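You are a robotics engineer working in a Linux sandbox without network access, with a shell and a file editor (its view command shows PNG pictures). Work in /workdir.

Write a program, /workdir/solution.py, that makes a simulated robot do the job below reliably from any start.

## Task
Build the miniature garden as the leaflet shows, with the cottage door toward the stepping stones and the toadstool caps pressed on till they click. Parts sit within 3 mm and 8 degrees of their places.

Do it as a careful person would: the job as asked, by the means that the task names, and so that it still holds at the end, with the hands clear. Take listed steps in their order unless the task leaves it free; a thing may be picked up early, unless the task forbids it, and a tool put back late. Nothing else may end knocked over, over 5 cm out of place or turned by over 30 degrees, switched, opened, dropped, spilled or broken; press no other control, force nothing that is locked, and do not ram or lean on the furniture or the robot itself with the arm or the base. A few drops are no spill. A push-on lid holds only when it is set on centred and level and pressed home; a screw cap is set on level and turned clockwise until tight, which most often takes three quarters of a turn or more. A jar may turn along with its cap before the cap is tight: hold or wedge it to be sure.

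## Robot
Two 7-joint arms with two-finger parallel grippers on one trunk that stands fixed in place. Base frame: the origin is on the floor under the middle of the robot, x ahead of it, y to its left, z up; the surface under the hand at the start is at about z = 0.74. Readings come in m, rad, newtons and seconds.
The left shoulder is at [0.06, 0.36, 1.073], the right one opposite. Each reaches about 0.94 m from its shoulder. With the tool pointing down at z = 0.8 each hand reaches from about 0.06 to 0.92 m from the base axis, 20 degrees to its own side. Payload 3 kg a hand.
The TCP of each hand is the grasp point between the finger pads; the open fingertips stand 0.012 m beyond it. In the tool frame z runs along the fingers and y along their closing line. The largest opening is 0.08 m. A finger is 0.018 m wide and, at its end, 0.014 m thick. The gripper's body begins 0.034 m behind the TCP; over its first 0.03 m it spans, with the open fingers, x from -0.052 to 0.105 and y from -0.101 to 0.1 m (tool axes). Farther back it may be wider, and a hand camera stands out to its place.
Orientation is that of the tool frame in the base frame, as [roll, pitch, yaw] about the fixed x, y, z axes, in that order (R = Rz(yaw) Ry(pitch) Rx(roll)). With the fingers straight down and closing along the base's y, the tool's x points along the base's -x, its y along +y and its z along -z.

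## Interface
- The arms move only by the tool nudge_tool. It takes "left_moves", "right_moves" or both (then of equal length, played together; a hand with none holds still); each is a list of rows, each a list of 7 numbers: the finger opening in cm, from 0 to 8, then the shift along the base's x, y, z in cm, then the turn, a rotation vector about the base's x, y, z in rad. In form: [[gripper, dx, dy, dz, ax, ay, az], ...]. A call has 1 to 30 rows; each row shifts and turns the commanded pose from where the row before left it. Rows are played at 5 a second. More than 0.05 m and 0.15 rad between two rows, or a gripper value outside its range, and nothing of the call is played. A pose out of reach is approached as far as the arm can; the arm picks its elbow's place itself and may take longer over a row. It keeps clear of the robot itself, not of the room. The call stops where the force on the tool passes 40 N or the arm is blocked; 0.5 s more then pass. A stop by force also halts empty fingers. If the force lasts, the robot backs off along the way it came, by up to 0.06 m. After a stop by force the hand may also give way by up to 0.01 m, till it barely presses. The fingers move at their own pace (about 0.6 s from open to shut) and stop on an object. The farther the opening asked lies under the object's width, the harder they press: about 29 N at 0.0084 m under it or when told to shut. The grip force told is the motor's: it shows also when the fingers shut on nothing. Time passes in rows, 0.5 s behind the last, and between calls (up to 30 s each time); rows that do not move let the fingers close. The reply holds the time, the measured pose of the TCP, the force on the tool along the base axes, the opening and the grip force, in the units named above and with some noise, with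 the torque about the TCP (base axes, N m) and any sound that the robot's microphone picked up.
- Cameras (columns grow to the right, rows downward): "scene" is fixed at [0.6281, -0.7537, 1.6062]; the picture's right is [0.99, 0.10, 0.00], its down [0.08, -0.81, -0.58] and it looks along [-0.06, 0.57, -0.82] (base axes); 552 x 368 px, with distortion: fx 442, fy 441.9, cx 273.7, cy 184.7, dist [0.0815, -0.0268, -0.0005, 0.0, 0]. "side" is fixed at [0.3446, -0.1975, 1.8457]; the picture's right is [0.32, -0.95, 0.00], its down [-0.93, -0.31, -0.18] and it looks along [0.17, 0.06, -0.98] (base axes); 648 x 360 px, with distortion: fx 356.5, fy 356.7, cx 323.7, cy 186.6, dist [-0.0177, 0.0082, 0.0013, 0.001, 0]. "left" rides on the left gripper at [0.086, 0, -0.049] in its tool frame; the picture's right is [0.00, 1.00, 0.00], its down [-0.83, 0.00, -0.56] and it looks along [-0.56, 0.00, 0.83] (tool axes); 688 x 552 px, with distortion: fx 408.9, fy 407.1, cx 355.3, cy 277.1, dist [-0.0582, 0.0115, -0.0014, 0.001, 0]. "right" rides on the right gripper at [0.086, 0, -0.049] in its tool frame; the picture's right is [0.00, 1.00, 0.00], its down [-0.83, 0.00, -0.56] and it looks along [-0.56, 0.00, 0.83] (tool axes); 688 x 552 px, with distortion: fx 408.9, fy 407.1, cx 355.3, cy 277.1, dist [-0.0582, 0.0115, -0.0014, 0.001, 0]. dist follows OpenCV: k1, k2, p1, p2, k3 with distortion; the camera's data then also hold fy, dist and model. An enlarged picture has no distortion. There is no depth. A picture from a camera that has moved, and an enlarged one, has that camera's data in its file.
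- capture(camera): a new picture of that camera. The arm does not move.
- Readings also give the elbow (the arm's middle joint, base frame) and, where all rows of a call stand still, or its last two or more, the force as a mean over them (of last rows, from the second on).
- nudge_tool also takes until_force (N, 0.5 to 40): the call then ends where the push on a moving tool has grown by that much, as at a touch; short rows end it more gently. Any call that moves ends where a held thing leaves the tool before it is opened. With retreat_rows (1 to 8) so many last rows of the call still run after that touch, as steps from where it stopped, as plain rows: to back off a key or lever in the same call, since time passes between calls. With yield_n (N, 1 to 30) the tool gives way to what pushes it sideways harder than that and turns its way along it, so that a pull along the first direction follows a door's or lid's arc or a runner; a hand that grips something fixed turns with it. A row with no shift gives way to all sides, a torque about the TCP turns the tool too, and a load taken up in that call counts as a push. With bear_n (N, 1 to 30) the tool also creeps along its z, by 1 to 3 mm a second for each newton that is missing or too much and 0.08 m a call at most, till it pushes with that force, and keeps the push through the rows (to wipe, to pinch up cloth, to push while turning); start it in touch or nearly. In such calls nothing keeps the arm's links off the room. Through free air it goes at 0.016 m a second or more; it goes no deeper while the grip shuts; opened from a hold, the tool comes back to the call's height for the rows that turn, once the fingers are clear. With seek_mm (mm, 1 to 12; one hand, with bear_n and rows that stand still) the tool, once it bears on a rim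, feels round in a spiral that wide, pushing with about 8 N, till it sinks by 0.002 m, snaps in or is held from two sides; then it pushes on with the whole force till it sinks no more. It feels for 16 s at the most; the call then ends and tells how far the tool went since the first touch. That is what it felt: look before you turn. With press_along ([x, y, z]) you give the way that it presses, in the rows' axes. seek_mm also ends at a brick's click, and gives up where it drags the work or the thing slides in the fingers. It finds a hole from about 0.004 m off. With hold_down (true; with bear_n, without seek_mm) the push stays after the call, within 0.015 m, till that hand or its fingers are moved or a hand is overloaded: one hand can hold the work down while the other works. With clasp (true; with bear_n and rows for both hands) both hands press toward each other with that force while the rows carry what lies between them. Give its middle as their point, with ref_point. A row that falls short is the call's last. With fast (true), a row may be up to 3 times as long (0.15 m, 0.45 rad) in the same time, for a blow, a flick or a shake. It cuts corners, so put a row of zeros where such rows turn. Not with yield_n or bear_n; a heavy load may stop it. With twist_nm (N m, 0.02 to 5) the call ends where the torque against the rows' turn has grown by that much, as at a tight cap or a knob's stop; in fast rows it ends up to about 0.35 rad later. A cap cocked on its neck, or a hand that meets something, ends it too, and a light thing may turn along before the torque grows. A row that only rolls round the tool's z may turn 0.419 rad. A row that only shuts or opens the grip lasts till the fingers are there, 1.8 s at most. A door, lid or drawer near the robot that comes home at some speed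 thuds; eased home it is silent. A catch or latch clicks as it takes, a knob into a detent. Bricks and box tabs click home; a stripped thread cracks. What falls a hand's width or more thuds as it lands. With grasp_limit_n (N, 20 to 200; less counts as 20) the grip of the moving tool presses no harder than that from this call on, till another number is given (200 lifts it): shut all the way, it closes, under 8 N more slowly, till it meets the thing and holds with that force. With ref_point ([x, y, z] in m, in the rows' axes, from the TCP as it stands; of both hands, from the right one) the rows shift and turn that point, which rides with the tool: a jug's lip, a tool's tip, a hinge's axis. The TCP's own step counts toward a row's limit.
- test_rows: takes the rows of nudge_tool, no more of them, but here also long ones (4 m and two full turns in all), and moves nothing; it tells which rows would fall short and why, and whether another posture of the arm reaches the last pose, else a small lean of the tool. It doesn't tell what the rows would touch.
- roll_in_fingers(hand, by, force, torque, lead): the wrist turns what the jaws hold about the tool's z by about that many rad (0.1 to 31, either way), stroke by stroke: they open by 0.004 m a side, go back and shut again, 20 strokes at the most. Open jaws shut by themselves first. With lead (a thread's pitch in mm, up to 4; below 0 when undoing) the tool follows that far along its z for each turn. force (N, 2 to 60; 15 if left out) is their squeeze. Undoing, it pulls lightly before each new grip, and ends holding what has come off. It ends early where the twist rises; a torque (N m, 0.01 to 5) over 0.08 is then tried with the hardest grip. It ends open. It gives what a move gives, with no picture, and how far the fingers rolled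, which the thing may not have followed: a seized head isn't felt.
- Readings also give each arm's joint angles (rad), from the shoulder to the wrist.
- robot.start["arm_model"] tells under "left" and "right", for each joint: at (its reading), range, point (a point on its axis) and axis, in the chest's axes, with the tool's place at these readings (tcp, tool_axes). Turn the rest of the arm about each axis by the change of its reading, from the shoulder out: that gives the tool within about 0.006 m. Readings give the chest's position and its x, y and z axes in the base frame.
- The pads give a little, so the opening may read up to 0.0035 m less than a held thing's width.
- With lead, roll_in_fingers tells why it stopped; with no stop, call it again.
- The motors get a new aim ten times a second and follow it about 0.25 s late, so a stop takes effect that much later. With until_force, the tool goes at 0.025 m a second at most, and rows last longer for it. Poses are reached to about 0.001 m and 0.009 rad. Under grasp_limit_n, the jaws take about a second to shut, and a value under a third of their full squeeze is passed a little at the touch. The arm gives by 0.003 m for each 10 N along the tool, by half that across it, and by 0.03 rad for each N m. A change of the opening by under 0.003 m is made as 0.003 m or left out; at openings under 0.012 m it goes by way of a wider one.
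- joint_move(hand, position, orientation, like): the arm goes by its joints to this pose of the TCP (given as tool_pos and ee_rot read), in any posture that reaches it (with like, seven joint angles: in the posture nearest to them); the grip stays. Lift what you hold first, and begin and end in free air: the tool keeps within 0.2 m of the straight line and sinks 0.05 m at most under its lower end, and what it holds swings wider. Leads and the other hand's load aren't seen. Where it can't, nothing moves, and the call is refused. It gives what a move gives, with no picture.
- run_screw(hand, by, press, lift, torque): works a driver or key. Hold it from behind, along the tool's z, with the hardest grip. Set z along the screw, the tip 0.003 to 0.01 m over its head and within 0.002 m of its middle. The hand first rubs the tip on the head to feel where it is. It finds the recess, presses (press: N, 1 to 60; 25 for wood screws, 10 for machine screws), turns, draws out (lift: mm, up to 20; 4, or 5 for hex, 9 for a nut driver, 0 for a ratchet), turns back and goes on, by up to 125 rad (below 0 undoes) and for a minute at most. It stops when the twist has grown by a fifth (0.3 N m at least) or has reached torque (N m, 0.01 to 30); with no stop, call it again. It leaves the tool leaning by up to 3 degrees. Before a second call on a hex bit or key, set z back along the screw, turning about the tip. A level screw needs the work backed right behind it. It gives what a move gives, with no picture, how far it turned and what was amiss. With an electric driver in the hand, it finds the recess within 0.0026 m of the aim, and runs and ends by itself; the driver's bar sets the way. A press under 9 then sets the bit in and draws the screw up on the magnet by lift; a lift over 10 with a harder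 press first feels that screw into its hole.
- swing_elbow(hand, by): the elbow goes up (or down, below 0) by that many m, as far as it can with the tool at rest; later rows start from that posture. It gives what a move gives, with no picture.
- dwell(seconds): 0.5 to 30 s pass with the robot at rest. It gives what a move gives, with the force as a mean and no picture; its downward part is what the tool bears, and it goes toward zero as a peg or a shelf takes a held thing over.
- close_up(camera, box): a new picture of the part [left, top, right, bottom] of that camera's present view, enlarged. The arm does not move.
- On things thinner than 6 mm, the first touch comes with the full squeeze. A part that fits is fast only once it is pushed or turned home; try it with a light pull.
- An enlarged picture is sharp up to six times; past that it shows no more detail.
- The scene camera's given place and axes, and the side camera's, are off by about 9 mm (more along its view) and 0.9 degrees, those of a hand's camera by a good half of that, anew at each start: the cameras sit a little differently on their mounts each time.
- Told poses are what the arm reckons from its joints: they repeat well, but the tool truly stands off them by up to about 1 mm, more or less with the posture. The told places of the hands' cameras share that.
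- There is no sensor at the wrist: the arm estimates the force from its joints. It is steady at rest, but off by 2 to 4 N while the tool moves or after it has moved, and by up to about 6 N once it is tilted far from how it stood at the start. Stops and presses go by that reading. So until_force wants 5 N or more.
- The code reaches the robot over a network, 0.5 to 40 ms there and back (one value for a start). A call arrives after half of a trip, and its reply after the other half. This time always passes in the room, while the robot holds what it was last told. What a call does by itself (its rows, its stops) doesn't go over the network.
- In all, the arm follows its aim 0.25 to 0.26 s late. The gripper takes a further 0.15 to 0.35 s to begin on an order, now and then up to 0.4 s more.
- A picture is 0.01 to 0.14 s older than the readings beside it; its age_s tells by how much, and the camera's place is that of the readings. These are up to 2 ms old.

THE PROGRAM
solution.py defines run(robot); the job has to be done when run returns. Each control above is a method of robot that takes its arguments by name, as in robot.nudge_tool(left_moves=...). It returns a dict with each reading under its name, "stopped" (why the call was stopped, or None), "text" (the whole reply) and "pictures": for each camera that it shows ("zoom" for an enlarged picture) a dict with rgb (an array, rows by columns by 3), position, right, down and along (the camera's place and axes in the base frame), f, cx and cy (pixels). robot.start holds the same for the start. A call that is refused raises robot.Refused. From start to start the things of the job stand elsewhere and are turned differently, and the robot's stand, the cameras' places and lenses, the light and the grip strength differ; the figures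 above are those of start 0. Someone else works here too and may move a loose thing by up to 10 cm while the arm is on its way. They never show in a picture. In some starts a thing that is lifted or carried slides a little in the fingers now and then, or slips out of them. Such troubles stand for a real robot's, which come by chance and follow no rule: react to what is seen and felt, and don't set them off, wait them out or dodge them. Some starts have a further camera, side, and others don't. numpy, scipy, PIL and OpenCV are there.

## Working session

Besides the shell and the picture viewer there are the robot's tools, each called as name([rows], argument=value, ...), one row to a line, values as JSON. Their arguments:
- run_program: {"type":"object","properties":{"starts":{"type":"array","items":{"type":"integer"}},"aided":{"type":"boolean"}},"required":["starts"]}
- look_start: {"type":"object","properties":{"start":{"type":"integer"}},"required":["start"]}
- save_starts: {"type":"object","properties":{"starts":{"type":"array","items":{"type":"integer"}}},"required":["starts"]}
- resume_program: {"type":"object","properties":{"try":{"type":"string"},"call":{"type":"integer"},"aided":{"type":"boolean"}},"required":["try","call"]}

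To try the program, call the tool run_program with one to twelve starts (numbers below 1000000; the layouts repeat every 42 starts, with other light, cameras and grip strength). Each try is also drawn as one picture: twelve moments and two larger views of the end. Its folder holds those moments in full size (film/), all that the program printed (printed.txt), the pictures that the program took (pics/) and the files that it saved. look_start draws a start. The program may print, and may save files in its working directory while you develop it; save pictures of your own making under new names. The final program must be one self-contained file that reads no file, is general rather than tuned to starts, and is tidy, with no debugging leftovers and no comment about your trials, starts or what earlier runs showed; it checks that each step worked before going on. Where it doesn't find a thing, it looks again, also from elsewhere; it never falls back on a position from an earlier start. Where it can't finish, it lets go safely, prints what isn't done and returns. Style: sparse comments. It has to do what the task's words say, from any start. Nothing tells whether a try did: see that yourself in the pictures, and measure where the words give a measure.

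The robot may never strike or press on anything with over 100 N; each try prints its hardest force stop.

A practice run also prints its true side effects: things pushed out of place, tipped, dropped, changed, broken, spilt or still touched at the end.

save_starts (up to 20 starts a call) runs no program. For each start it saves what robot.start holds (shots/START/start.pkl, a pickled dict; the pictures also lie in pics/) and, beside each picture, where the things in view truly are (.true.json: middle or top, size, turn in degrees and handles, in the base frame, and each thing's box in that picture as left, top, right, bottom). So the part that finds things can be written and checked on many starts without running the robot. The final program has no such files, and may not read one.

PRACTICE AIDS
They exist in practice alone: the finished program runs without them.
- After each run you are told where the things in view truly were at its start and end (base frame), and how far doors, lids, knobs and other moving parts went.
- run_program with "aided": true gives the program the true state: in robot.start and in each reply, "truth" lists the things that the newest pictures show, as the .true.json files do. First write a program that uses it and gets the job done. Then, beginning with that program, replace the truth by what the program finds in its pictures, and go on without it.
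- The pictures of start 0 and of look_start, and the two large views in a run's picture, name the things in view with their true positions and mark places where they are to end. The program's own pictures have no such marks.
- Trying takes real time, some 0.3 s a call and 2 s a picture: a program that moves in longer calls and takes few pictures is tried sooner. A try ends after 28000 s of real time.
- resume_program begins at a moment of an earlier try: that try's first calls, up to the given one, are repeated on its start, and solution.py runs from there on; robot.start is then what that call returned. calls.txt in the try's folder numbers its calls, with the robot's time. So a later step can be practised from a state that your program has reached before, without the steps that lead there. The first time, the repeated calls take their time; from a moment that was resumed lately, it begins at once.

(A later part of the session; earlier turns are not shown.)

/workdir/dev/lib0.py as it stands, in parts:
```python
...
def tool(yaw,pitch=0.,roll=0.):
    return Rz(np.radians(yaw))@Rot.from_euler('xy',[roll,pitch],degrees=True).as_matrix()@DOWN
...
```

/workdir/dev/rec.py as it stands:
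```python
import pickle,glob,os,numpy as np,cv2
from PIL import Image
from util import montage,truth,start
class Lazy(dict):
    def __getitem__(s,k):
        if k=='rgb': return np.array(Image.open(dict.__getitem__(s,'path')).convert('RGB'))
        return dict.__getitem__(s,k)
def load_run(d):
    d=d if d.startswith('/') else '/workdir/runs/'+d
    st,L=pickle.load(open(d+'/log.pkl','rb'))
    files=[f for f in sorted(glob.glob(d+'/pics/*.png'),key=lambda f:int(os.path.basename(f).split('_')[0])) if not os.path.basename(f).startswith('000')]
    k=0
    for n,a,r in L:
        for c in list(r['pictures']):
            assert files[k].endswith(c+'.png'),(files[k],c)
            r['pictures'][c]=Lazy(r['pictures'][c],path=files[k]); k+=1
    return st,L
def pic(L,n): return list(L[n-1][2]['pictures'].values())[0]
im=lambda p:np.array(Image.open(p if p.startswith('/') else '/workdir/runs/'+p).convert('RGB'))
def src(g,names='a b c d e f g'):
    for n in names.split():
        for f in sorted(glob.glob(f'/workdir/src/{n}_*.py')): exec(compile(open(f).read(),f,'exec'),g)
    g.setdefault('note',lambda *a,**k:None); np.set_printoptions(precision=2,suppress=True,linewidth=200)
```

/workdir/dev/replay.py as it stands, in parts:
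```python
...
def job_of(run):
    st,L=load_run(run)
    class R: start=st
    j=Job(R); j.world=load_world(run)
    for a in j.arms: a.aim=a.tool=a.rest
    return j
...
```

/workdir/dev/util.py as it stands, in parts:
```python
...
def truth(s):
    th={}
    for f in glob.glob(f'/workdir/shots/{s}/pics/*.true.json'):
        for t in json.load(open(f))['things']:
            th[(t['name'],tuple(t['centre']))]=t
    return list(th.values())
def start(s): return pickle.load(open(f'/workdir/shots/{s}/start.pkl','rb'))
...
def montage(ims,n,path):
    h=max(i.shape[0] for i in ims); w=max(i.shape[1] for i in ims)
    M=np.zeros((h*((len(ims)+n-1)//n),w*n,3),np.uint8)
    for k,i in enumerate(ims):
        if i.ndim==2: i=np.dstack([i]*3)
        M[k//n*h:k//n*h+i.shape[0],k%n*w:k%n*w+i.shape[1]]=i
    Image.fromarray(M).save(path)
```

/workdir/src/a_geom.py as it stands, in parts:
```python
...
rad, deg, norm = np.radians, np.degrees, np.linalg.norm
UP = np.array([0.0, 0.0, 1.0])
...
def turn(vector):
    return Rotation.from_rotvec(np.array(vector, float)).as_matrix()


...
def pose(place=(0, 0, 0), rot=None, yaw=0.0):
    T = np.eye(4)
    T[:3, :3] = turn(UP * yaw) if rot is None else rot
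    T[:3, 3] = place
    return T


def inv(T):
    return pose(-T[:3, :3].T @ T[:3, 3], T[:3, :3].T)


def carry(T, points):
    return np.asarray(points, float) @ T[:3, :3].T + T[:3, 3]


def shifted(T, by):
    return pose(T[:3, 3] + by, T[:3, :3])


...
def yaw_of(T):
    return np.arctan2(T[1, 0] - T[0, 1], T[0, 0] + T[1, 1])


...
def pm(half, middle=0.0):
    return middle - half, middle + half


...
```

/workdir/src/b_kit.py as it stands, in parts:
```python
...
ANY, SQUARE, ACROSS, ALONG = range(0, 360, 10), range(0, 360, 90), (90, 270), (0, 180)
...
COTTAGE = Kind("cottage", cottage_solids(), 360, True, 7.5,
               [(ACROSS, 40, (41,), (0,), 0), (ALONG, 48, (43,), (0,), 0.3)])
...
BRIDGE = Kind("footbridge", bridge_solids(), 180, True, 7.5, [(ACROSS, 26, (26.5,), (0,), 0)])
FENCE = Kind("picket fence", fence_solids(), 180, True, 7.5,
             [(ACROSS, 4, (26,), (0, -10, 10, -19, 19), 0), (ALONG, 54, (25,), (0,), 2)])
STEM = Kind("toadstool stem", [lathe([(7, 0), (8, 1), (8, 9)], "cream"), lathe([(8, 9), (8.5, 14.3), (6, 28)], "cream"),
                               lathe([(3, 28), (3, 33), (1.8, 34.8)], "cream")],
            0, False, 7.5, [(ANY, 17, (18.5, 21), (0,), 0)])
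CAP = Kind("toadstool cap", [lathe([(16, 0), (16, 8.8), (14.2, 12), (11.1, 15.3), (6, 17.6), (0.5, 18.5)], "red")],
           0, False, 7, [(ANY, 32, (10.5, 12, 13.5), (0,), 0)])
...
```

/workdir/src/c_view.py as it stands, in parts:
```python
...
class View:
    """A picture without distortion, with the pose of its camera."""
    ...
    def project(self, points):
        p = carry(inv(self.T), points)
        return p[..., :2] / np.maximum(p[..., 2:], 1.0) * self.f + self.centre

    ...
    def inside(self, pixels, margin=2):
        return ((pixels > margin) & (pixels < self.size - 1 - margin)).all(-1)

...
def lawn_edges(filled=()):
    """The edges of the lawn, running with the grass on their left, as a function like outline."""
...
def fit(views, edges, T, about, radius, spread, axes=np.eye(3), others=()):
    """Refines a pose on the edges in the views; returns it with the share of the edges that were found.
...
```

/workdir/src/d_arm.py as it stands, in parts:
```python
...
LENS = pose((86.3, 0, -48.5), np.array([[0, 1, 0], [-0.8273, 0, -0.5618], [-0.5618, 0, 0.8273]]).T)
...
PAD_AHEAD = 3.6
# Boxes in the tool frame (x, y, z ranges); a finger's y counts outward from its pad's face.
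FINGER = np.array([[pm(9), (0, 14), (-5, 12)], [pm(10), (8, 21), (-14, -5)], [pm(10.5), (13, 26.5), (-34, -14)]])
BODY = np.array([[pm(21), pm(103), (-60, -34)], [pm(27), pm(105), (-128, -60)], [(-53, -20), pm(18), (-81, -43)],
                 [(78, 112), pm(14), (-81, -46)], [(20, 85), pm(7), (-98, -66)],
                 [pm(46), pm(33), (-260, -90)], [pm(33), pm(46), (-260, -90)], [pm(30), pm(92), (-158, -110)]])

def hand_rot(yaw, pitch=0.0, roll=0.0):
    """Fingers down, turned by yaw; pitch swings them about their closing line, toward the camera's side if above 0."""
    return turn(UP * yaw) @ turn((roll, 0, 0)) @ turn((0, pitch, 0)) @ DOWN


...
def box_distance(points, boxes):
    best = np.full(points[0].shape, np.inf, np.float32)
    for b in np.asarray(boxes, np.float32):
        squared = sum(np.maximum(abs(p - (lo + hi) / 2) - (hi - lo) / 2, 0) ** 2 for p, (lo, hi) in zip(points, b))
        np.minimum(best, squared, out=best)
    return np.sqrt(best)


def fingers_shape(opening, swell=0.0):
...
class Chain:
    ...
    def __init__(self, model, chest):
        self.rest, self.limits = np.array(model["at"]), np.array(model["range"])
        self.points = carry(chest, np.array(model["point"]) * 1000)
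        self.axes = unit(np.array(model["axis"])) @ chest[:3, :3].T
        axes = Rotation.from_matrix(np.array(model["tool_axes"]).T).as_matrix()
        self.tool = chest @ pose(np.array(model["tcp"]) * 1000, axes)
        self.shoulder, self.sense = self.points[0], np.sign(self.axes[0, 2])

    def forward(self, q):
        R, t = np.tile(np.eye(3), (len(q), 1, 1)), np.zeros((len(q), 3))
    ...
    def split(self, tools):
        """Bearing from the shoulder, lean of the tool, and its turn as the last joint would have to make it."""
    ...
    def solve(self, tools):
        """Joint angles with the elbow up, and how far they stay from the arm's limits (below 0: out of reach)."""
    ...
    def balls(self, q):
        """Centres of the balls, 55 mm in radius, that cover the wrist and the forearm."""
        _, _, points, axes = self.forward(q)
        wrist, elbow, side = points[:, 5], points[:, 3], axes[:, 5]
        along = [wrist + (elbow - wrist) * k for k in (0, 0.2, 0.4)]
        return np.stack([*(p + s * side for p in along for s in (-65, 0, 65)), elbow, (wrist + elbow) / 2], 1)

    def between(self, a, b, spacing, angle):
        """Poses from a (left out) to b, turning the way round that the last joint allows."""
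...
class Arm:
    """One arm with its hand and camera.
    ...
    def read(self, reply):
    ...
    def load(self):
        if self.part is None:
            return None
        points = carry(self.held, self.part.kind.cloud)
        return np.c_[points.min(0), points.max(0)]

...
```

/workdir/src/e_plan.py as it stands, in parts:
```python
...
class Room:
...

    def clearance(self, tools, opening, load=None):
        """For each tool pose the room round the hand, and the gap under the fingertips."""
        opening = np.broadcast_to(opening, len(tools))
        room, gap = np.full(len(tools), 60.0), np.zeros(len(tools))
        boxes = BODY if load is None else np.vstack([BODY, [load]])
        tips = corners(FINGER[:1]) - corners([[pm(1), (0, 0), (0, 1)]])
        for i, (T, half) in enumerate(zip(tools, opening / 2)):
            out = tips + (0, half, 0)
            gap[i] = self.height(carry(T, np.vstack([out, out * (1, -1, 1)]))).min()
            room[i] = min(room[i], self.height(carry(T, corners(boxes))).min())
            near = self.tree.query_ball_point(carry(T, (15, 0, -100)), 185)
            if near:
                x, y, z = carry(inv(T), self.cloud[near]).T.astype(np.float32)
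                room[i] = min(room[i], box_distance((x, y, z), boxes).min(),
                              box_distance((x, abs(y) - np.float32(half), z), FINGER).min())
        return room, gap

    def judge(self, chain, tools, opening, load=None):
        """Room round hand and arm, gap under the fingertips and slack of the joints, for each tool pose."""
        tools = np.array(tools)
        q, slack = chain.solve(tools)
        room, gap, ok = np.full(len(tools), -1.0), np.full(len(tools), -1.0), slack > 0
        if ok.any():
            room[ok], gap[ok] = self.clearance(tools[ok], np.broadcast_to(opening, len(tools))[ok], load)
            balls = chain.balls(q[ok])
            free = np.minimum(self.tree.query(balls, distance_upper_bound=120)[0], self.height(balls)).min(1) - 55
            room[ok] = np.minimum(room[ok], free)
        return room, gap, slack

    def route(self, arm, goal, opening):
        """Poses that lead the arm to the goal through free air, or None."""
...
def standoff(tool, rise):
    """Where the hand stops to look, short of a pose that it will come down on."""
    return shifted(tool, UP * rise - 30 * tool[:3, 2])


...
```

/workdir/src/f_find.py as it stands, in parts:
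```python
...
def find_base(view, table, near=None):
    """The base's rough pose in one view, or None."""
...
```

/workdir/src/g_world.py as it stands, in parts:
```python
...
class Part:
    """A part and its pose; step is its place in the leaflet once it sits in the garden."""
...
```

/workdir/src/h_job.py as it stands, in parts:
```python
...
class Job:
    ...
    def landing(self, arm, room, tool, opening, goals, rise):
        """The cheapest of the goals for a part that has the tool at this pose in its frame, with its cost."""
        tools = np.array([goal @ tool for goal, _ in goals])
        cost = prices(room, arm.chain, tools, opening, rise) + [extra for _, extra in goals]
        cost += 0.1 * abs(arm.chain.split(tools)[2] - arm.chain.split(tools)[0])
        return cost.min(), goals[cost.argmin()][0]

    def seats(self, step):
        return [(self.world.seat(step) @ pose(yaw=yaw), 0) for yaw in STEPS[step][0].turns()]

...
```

View /tmp/m.png

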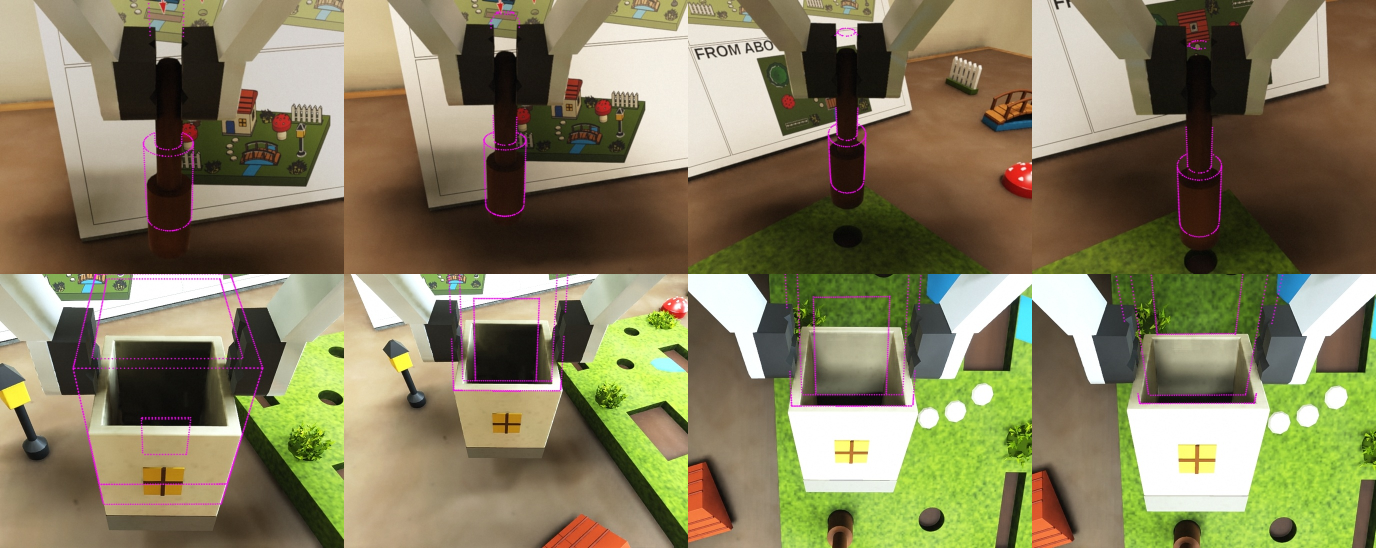

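```bash
cd /workdir/dev; cat > t_r14.py <<'E'
from replay import *
j=job_of('012_start14'); w=j.world; st,L=load_run('012_start14')
arm=j.arms[1]; arm.read(L[97][2]); arm.aim=arm.tool
print(arm.joints, arm.chain.solve(arm.tool[None]), deg(yaw_of(w.base)))
T=pose((395.87,66.78,739.4),yaw=0)
t=[t for t in truth(14) if t['name']=='cottage'][0]; T=pose((395.87,66.78,739.4),yaw=rad(t['yaw']))
arm.part=Part(COTTAGE,T); arm.held=inv(shifted(arm.tool,-UP*42+30*arm.tool[:3,2]))@T
room=w.room(); cost,goal=j.landing(arm,room,inv(arm.held),54,j.seats(1),17.5); goal=standoff(goal@inv(arm.held),17.5)
print(cost,goal[:3,3],arm.chain.solve(goal[None]),deg(arm.chain.split(np.array([arm.aim,goal]))[2]), deg(arm.chain.split(np.array([arm.aim,goal]))[1]))
for z in (0,870,930,1000):
    R=lambda T:shifted(T,UP*max(0,z-T[2,3]))
    P=np.array(sum([arm.chain.between(a,b,25,0.25) for a,b in ((arm.aim,R(arm.aim)),(R(arm.aim),R(goal)),(R(goal),goal))],[]))
    a,b,c=room.judge(arm.chain,P,48,arm.load()); print(z,a.round(),c.round(2))
print(arm.chain.solve(P)[0])
E
python3 t_r14.py
cat > t_c15.py <<'E'
from replay import *
import sys
st,L=load_run(sys.argv[1]); side=sys.argv[2]
P=[r['pictures'][side] for n,a,r in L if n=='capture' and a['camera']==side][:9]
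base=[t for t in truth(int(sys.argv[1].split('start')[1])) if t['name']=='garden base'][0]; B=pose((*np.array(base['centre'][:2])*1000,740),yaw=rad(base['yaw']))
ims=[]
def note(*w,**k): print(*w,end=' | ')
for p in P:
    v=View(p); v.tool=v.told@inv(LENS); v.blockers=[(fingers_shape(80,5),v.tool)]
    T=find_base(v,740,B)
    if T is not None:
        T,sh=fit([v],lawn_edges(),T,T[:3,3],130,(3,3,4,.002,.002,.015)); print(T[:3,3]-B[:3,3],round(sh,2),end='')
    print()
    I=v.rgb.copy()
    for q in v.project(carry(B if T is None else T,lawn_edges()(0)[0])): cv2.circle(I,(int(np.clip(q[0],-9,999)),int(np.clip(q[1],-9,999))),1,(255,0,255),-1)
    ims.append(cv2.resize(I,None,None,.6,.6))
montage(ims[3:],3,'/tmp/m.png')
E
python3 t_c15.py 012_start15 left
```

```text
[ 0.7   0.13  0.11  2.58  2.01  0.16 -2.3 ] (array([[ 0.79,  0.13,  0.02,  2.59,  2.01,  0.17, -2.29]]), array([0.37])) -89.91724395611863
0.05806595515188909 [629.39  39.5  839.3 ] (array([[ 0.5 ,  0.57, -0.05,  2.  , -1.12,  0.22,  1.53]]), array([0.47])) [-64.52  -0.43] [[-27.14 -12.84   0.  ]
 [ -0.31 -30.02   0.  ]]
0 [ 0.  0.  0.  4. 22. 27. 22. 19. 23. 21. 20. 20.] [0.37 0.44 0.51 0.36 0.3  0.33 0.37 0.52 0.59 0.57 0.47 0.47]
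870 [ 0.  0.  0.  7. 30. 51. 42. 39. 51. 50. 50. 35. 20.] [0.34 0.4  0.45 0.48 0.36 0.39 0.47 0.55 0.61 0.68 0.57 0.52 0.47]
930 [ 0. 15. 32. 60. 60. 60. 60. 60. 60. 60. 60. 60. 60. 60. 60. 60. 42. 20.] [0.33 0.29 0.25 0.21 0.25 0.29 0.32 0.36 0.42 0.51 0.6  0.69 0.75 0.77 0.7  0.63 0.55 0.47]
1000 [ 3. 24. 60. 60. 60. 60. 60. 60. 60. 60. 60. 60. 60. 60. 60. 60. 60. 60. 60. 60. 60. 43. 20.] [0.32 0.27 0.22 0.17 0.14 0.14 0.19 0.25 0.31 0.37 0.44 0.52 0.6  0.69 0.78 0.87 0.87 0.84 0.78 0.7  0.63 0.55 0.47]
[[ 0.82  0.04  0.01  2.63  1.83  0.15 -2.09]
 [ 0.83 -0.04  0.01  2.69  1.62  0.14 -1.87]
 [ 0.84 -0.13  0.    2.74  1.38  0.15 -1.63]
 [ 0.82 -0.22 -0.    2.79  1.13  0.17 -1.39]
 [ 0.78 -0.31 -0.    2.81  0.9   0.22 -1.19]
 [ 0.75 -0.38  0.    2.82  0.74  0.28 -1.05]
 [ 0.72 -0.31  0.    2.76  0.61  0.26 -0.86]
 [ 0.69 -0.25  0.    2.71  0.47  0.24 -0.65]
 [ 0.65 -0.18  0.    2.65  0.31  0.23 -0.42]
 [ 0.62 -0.12  0.    2.58  0.14  0.23 -0.19]
 [ 0.59 -0.06 -0.    2.51 -0.03  0.24  0.05]
 [ 0.56  0.   -0.    2.44 -0.19  0.27  0.28]
 [ 0.55  0.06 -0.    2.35 -0.33  0.3   0.5 ]
 [ 0.54  0.12 -0.01  2.27 -0.45  0.33  0.69]
 [ 0.53  0.18 -0.01  2.18 -0.55  0.38  0.87]
 [ 0.53  0.24 -0.01  2.08 -0.63  0.42  1.04]
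 [ 0.52  0.28 -0.01  2.09 -0.68  0.38  1.09]
 [ 0.52  0.32 -0.02  2.09 -0.75  0.35  1.15]
 [ 0.51  0.37 -0.02  2.08 -0.81  0.32  1.22]
 [ 0.51  0.42 -0.02  2.07 -0.89  0.29  1.29]
 [ 0.51  0.47 -0.03  2.05 -0.96  0.26  1.37]
 [ 0.5   0.52 -0.04  2.03 -1.04  0.24  1.45]
 [ 0.5   0.57 -0.05  2.   -1.12  0.22  1.53]]


[  6.51   1.64 -18.04] 0.89
[ -0.42   0.04 -20.53] 0.9
[ 12.49   1.61 -15.34] 0.86
[ 6.2   1.39 -6.71] 0.21
[  5.48  -2.49 -13.27] 0.49
[ -1.11   1.23 -11.53] 0.18
[-3.1  -6.86 -8.55] 0.19
```

View /tmp/m.png

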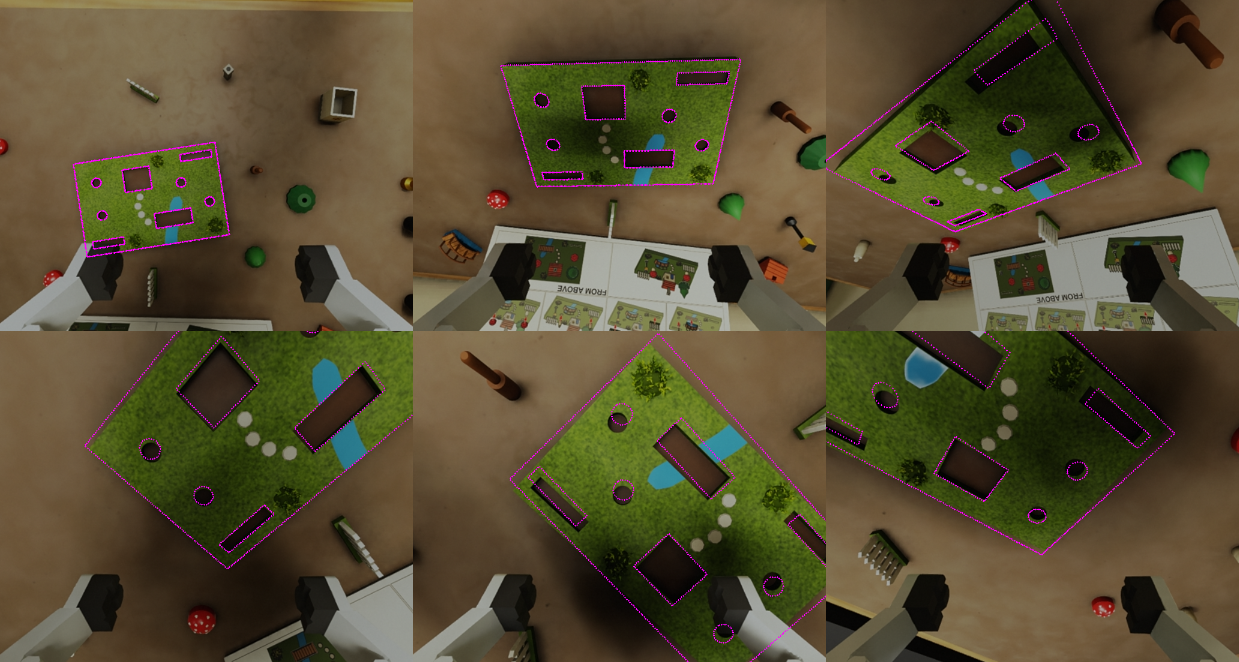

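```bash
cd /workdir/dev; sed -i 's/^room=w.room(); /w.parts=[p for p in w.parts if p.kind is not COTTAGE]; room=w.room(); /; $d' t_r14.py; cat >> t_r14.py <<'E'
print(room.route(arm,goal,48) is not None, len(w.clutter))
C=w.clutter; near=C[norm(C[:,:2]-(396,67),axis=1)<150]; print(len(near), near.min(0) if len(near) else '', near.max(0) if len(near) else '')
print(room.judge(arm.chain,[arm.aim,goal],48,arm.load()))
print([(p.kind.name,p.T[:2,3].round()) for p in w.parts if norm(p.T[:2,3]-(396,67))<150])
E
python3 t_r14.py; grep -n "sighting\|surveyed" ../runs/012_start14/notes.txt | tail -8 | cut -c1-150
```

```text
[ 0.7   0.13  0.11  2.58  2.01  0.16 -2.3 ] (array([[ 0.79,  0.13,  0.02,  2.59,  2.01,  0.17, -2.29]]), array([0.37])) -89.91724395611863
0.05806595515188909 [629.39  39.5  839.3 ] (array([[ 0.5 ,  0.57, -0.05,  2.  , -1.12,  0.22,  1.53]]), array([0.47])) [-64.52  -0.43] [[-27.14 -12.84   0.  ]
 [ -0.31 -30.02   0.  ]]
0 [ 0.  0.  0.  4. 22. 27. 22. 19. 23. 21. 20. 20.] [0.37 0.44 0.51 0.36 0.3  0.33 0.37 0.52 0.59 0.57 0.47 0.47]
870 [ 0.  0.  0.  7. 30. 51. 42. 39. 51. 50. 50. 35. 20.] [0.34 0.4  0.45 0.48 0.36 0.39 0.47 0.55 0.61 0.68 0.57 0.52 0.47]
930 [ 0. 15. 32. 60. 60. 60. 60. 60. 60. 60. 60. 60. 60. 60. 60. 60. 42. 20.] [0.33 0.29 0.25 0.21 0.25 0.29 0.32 0.36 0.42 0.51 0.6  0.69 0.75 0.77 0.7  0.63 0.55 0.47]
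1000 [ 3. 24. 60. 60. 60. 60. 60. 60. 60. 60. 60. 60. 60. 60. 60. 60. 60. 60. 60. 60. 60. 43. 20.] [0.32 0.27 0.22 0.17 0.14 0.14 0.19 0.25 0.31 0.37 0.44 0.52 0.6  0.69 0.78 0.87 0.87 0.84 0.78 0.7  0.63 0.55 0.47]
False 8169
337 [366.  46. 748.] [432.  91. 828.]
(array([ 0. , 19.6]), array([93.41, 68.72]), array([0.37, 0.47]))
[]
39:38 sighting lamp post [653.53 293.52 739.71] 25.04 0.0 1.34
40:38 sighting toadstool stem [ 566.43 -259.51  739.48] 5.0 0.0 1.42
41:38 sighting toadstool stem [ 811.13 -273.02  739.31] -5.0 0.0 1.58
42:38 sighting chimney [657.24 258.34 739.63] 32.21 0.0 1.38
43:38 surveyed 1010.0 [(array([807.94,  10.8 , 739.83]), np.float64(3.3230928150299603)), (array([601.4 , 768.35, 739.99]), np.float64(-0.149028548118
49:56 sighting cottage [541.37 634.7  753.87] 179.2 45.94 0.95
50:56 sighting cottage [541.86 689.27 761.  ] -0.79 90.23 0.99
55:74 sighting cottage [395.69  66.46 739.12] -154.52 0.0 1.26
```

```bash
cd /workdir/dev; cat > t_body.py <<'E'
from replay import *
ims=[]
for s in range(20):
    st=start(s)
    class R: start=st
    for cam in ('scene',):
      v=View(st['pictures'][cam])
      for side in ('left','right'):
        arm=Arm(R,side); c=v.project(carry(arm.tool,(0,0,-140)))
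        if not v.inside(c,70) or len(ims)>=8: continue
        k=3; I=cv2.resize(v.rgb,None,None,k,k,cv2.INTER_CUBIC); P=lambda X:tuple(map(int,(v.project(X)+.5)*k))
        for y,col in ((-85,(255,0,0)),(85,(0,0,255))): cv2.circle(I,P(carry(arm.tool,(0,y,-130))),4,col,-1)
        _,_,pts,ax=arm.chain.forward(arm.joints[None])
        for y,col in ((-100,(255,0,0)),(100,(0,0,255))): cv2.circle(I,P(pts[0,5]+y*ax[0,5]),7,col,2)
        cv2.circle(I,P(pts[0,5]),3,(0,255,0),-1)
        u=P(carry(arm.tool,(0,0,-140))); I=I[max(u[1]-200,0):u[1]+200,max(u[0]-200,0):u[0]+200].copy(); cv2.putText(I,f'{s} {side}',(5,20),0,.6,(255,255,0),2); ims.append(I)
montage(ims,4,'/tmp/m.png')
E
python3 t_body.py
```

```text
(no output)
```

View /tmp/m.png

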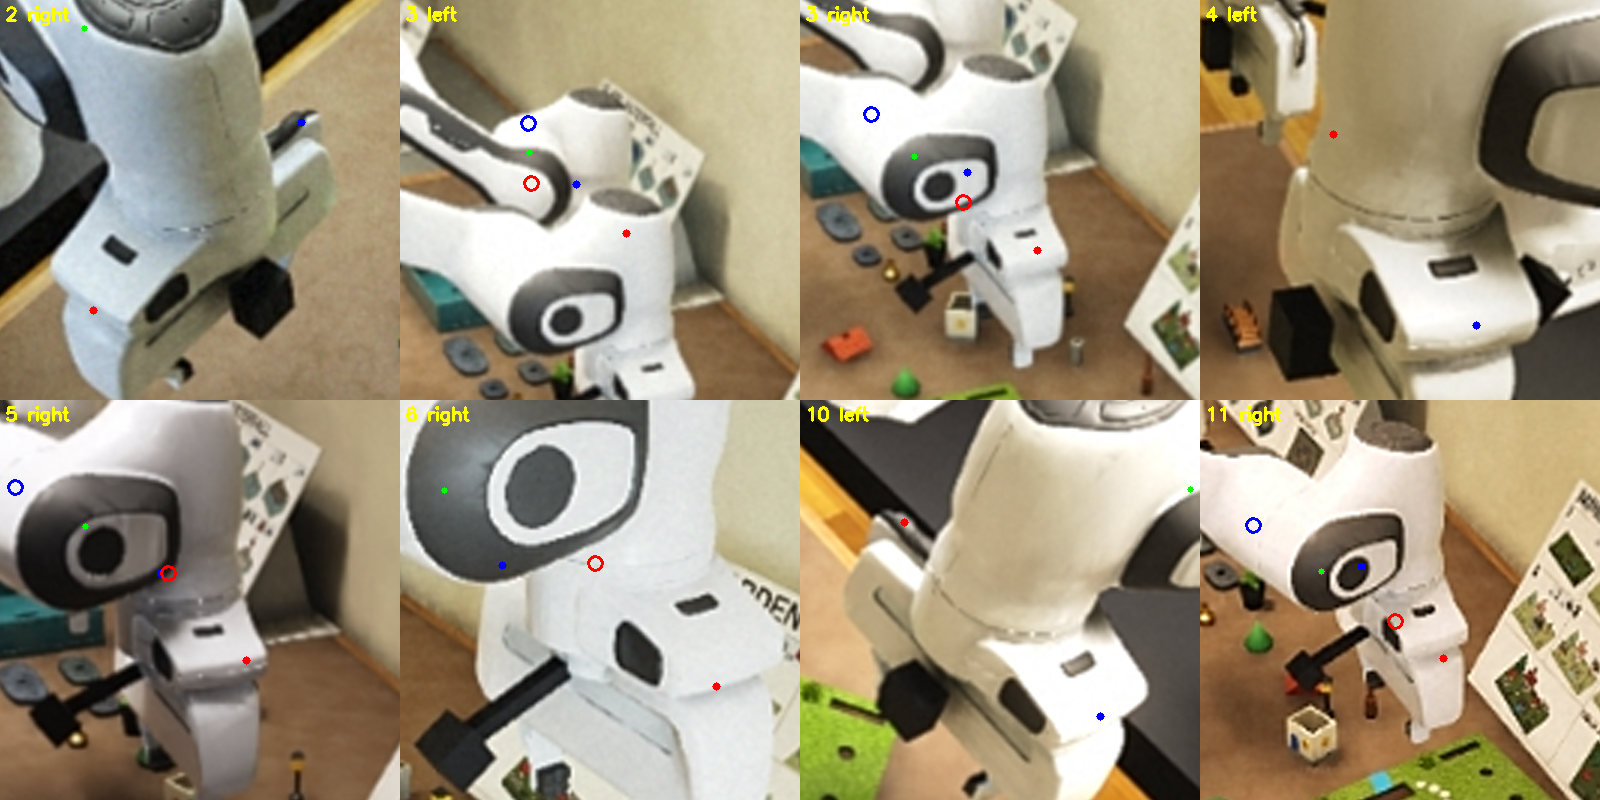

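```bash
cd /workdir; python3 - <<'E'
import re
p='src/d_arm.py'; s=open(p).read()
s=s.replace('''# Boxes in the tool frame (x, y, z ranges); a finger's y counts outward from its pad's face.''','''# Boxes in the right tool's frame (x, y, z ranges); a finger's y counts outward from its pad's face.''')
s=s.replace("[pm(30), pm(92), (-158, -110)]])","[pm(30), (-92, 0), (-158, -110)]])")
s=s.replace("""np.sign(self.axes[0, 2])
""","""np.sign(self.axes[0, 2])
        self.body = np.sort(BODY * [[1], [self.sense], [1]])
""")
s=s.replace("for s in (-65, 0, 65))","for s in (0, 65 * self.sense))")
open(p,'w').write(s)
p='src/e_plan.py'; s=open(p).read()
s=s.replace("def clearance(self, tools, opening, load=None):","def clearance(self, tools, opening, boxes):")
s=s.replace("        boxes = BODY if load is None else np.vstack([BODY, [load]])\n","")
s=s.replace("            room[ok], gap[ok] = self.clearance(tools[ok], np.broadcast_to(opening, len(tools))[ok], load)","            boxes = chain.body if load is None else np.vstack([chain.body, [load]])\n            room[ok], gap[ok] = self.clearance(tools[ok], np.broadcast_to(opening, len(tools))[ok], boxes)")
open(p,'w').write(s)
E
cd dev; cat > t_hard2.py <<'E'
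from replay import *
rng=np.random.default_rng(0)
cases=[(0,(909,-340)),(1,(950,-371)),(7,(938,273)),(18,(804,-159)),(6,(905,-319))]
LOW={FENCE:[(ACROSS,12,10,19)],STEM:[(ANY,17,12,5)],COTTAGE:[(ACROSS,40,35,14),(ALONG,48,35,10)],BRIDGE:[(ACROSS,26,12,22)],CAP:[(ANY,32,10,3)]}
HIGH={FENCE:[(ACROSS,4,26,19)],STEM:[(ANY,17,20,5)],COTTAGE:[(ACROSS,40,42,14),(ALONG,48,42,10)],BRIDGE:[(ACROSS,26,26,15)],CAP:[(ANY,32,10,3)]}
for s,xy in cases:
    j=job_of(f'012_start{s}'); w=j.world
    p=min(w.parts,key=lambda p:norm(p.T[:2,3]-xy))
    t=min(truth(s),key=lambda t:norm(np.array(t['centre'][:2])*1000-xy))
    p.T=pose((*np.array(t['centre'][:2])*1000,740),yaw=rad(t['yaw'])); w.clutter=w.clutter[:0]
    arm=j.arms[int(xy[1]>0)]; room=w.room(p); kind=p.kind; print('==',s,kind.name)
    for name,tab,offs,mis,roll in (('shift',HIGH,0,0,0),('off',LOW,1,0,0),('yaw15',HIGH,0,15,0),('yaw35',HIGH,0,35,0),('roll10',HIGH,0,0,10),('roll20',HIGH,0,0,20),('off+yaw15',LOW,1,15,0),('off+yaw30',LOW,1,30,0),('yaw35+roll20',HIGH,0,35,20)):
        G=[];I=[]
        for _ in range(4000):
            dirs,width,h,sh=tab[kind][rng.integers(len(tab[kind]))]
            d=rng.choice(dirs)+(rng.uniform(-5,5) if dirs is ANY else 0); pitch=rng.uniform(-45,68); u=rng.uniform(-1,1,4); u=np.sin(u*np.pi/2)
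            m,r,shift=u[0]*mis,u[1]*roll,u[2]*sh
            need=width+10+abs(np.tan(rad(m)))*18+abs(np.tan(rad(r)))*18; off=u[3]*offs*(80-need)/2
            R=hand_rot(rad(d-90+m),rad(pitch),rad(r)); sunk=8.4*np.cos(rad(pitch))+8*abs(np.sin(rad(pitch)))
            G.append(p.T@pose(turn(UP*rad(d-90))@(shift,0,max(h,sunk+2))-PAD_AHEAD*R[:,2]+off*R[:,1],R)); I.append((d,pitch,m,r,shift,off,need+2*abs(off)))
        G=np.array(G);I=np.array(I)
        free,gap,slack=room.judge(arm.chain,G,I[:,-1]); idx=np.nonzero((free>2)&(gap>0.5)&(slack>0))[0]
        idx=np.array([i for i in idx if box_distance(carry(inv(G[i])@p.T,kind.cloud).T,BODY).min()>3])
        if not len(idx): print('  ',name,'-'); continue
        def way(f): return np.min([room.judge(arm.chain,[f(G[i],k) for i in idx],I[idx,-1])[0] for k in (.5,1)],0)
        up=way(lambda T,k: standoff(T,42) if k==1 else shifted(T,UP*21)); back=way(lambda T,k: shifted(T,-70*k*T[:3,2]))
        k=np.minimum(free[idx],np.maximum(up,back)).argmax(); i=idx[k]
        print('  ',name,len(idx),I[i].round(),'free',free[i].round(),'up',up[k].round(),'back',back[k].round(),'slack',slack[i].round(2))
E
time python3 t_hard2.py
```

```text
== 0 picket fence
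   shift -
   off -
   yaw15 -
   yaw35 -
   roll10 -
   roll20 -
   off+yaw15 -
   off+yaw30 -
   yaw35+roll20 -
== 1 toadstool stem
   shift -
   off -
   yaw15 -
   yaw35 -
   roll10 -
   roll20 -
   off+yaw15 -
   off+yaw30 -
   yaw35+roll20 -
== 7 cottage
   shift -
   off -
   yaw15 -
   yaw35 28 [ 90.  61. -35.  -0.  10.   0.  63.] free 18.0 up 23.0 back 35.0 slack 0.19
   roll10 -
   roll20 -
   off+yaw15 -
   off+yaw30 6 [ 90.  51. -29.   0.  11. -10.  79.] free 16.0 up 14.0 back 36.0 slack 0.14
   yaw35+roll20 26 [ 90.  51. -35.   6.  13.   0.  64.] free 19.0 up 24.0 back 50.0 slack 0.1
== 18 footbridge
   shift -
   off 298 [90.  8.  0.  0. -7. 22. 80.] free 7.0 up 18.0 back 22.0 slack 0.56
   yaw15 135 [90. 35. 15. -0. 12.  0. 41.] free 6.0 up 16.0 back 26.0 slack 0.37
   yaw35 791 [ 90.  34.  35.  -0. -14.   0.  49.] free 21.0 up 32.0 back 29.0 slack 0.6
   roll10 538 [270.   5.  -0.   9. -15.   0.  39.] free 11.0 up 19.0 back 30.0 slack 0.33
   roll20 528 [270.  14.  -0.  19.  15.  -0.  42.] free 19.0 up 29.0 back 42.0 slack 0.66
   off+yaw15 247 [90. 20. 15.  0. -2. 20. 80.] free 10.0 up 21.0 back 24.0 slack 0.56
   off+yaw30 308 [90. 15. 30. -0. -1. 17. 79.] free 14.0 up 24.0 back 35.0 slack 0.59
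   yaw35+roll20 693 [ 90.   2.  33. -17.  14.   0.  53.] free 31.0 up 40.0 back 49.0 slack 0.64
== 6 toadstool cap
   shift 14 [57. 46. -0.  0.  2.  0. 42.] free 8.0 up 7.0 back 17.0 slack 0.18
   off 7 [54. 46. -0. -0.  2. 10. 61.] free 6.0 up 14.0 back 25.0 slack 0.12
   yaw15 13 [ 71.  42. -10.   0.  -1.  -0.  45.] free 9.0 up 2.0 back 10.0 slack 0.01
   yaw35 10 [24. 46. 35. -0. -3.  0. 55.] free 8.0 up 6.0 back 16.0 slack 0.08
   roll10 3 [61. 41. -0.  3.  3.  0. 43.] free 7.0 up 2.0 back 8.0 slack 0.16
   roll20 1 [52. 44.  0. -1.  3. -0. 42.] free 4.0 up 11.0 back 19.0 slack 0.26
   off+yaw15 5 [65. 43. -6. -0.  3. -9. 61.] free 5.0 up 0.0 back 9.0 slack 0.22
   off+yaw30 8 [64. 46. -0. -0.  3. -4. 50.] free 8.0 up 3.0 back 18.0 slack 0.04
   yaw35+roll20 2 [ 81.  45. -19.   2.  -2.   0.  49.] free 8.0 up 2.0 back 10.0 slack 0.05
real	2m18.347s
user	1m48.680s
sys	0m0.525s
```

```bash
cd /workdir/dev; cat > t_hard4.py <<'E'
from replay import *
rng=np.random.default_rng(0)
j=job_of('012_start1'); w=j.world
p=min(w.parts,key=lambda p:norm(p.T[:2,3]-(950,-371))); w.clutter=w.clutter[:0]; print(p.T[:3,3],w.leaflets[0][:3,3],deg(yaw_of(w.leaflets[0])))
arm=j.arms[0]; room=w.room(p)
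def ev(X):
    G=[]
    for d,pitch,r,shift,off,h in X:
        R=hand_rot(rad(d),rad(pitch),rad(r)); G.append(p.T@pose(turn(UP*rad(d))@(shift,0,h)-PAD_AHEAD*R[:,2]+off*R[:,1],R))
    G=np.array(G); free,gap,slack=room.judge(arm.chain,G,np.minimum(27+2*abs(X[:,4]),80))
    return G,free,gap,slack
for name,lo,hi in (('up',(160,25,0,-6,-28,12),(215,60,0,6,28,20)),('up+roll',(160,25,-15,-6,-28,12),(215,60,15,6,28,30)),('down',(-20,-45,0,-6,-28,12),(35,-25,0,6,28,34)),('down+roll',(-20,-45,-15,-6,-28,12),(35,-25,15,6,28,34))):
  for mode in ('at','back'):
    X=rng.uniform(lo,hi,(1500,6))
    for it in range(5):
        G,free,gap,slack=ev(X); f=np.minimum(free,(gap-1)*5)
        if mode=='back':
            ok=np.nonzero(f>0)[0]
            for k in (25,50,90) if len(ok) else (): f[ok]=np.minimum(f[ok],room.judge(arm.chain,[shifted(G[i],-k*G[i][:3,2]) for i in ok],80)[0])
        o=np.argsort(-f)[:20]; b=o[0]; res=(name,mode,X[b].round(),f[b].round(1),slack[b].round(2))
        X=np.clip(np.vstack([X[o]]+[X[o]+rng.normal(size=(20,6))*np.subtract(hi,lo)*.1/(it+1) for _ in range(15)]),lo,hi)
    print(*res)
E
time python3 t_hard4.py
```

```text
[ 948.83 -369.93  740.06] [ 775.32 -103.45  739.56] -1.7412356894134853
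up at [167.  44.   0.   6.  23.  12.] 0.0 0.2
up back [172.  46.   0.   1.  20.  17.] 0.0 0.16
up+roll at [169.  44. -10.  -1. -24.  24.] 0.0 0.05
up+roll back [162.  52.   5.  -6.  25.  26.] 0.0 0.08
down at [-12. -32.   0.  -1. -27.  32.] 14.3 0.04
down back [  4. -36.   0.  -3.   7.  26.] 0.0 0.1
down+roll at [-19. -27.   8.  -6. -28.  31.] 18.8 0.05
down+roll back [ 11. -36.  14.  -5.  25.  26.] 0.0 0.1
real	0m22.222s
user	0m19.395s
sys	0m0.159s
```

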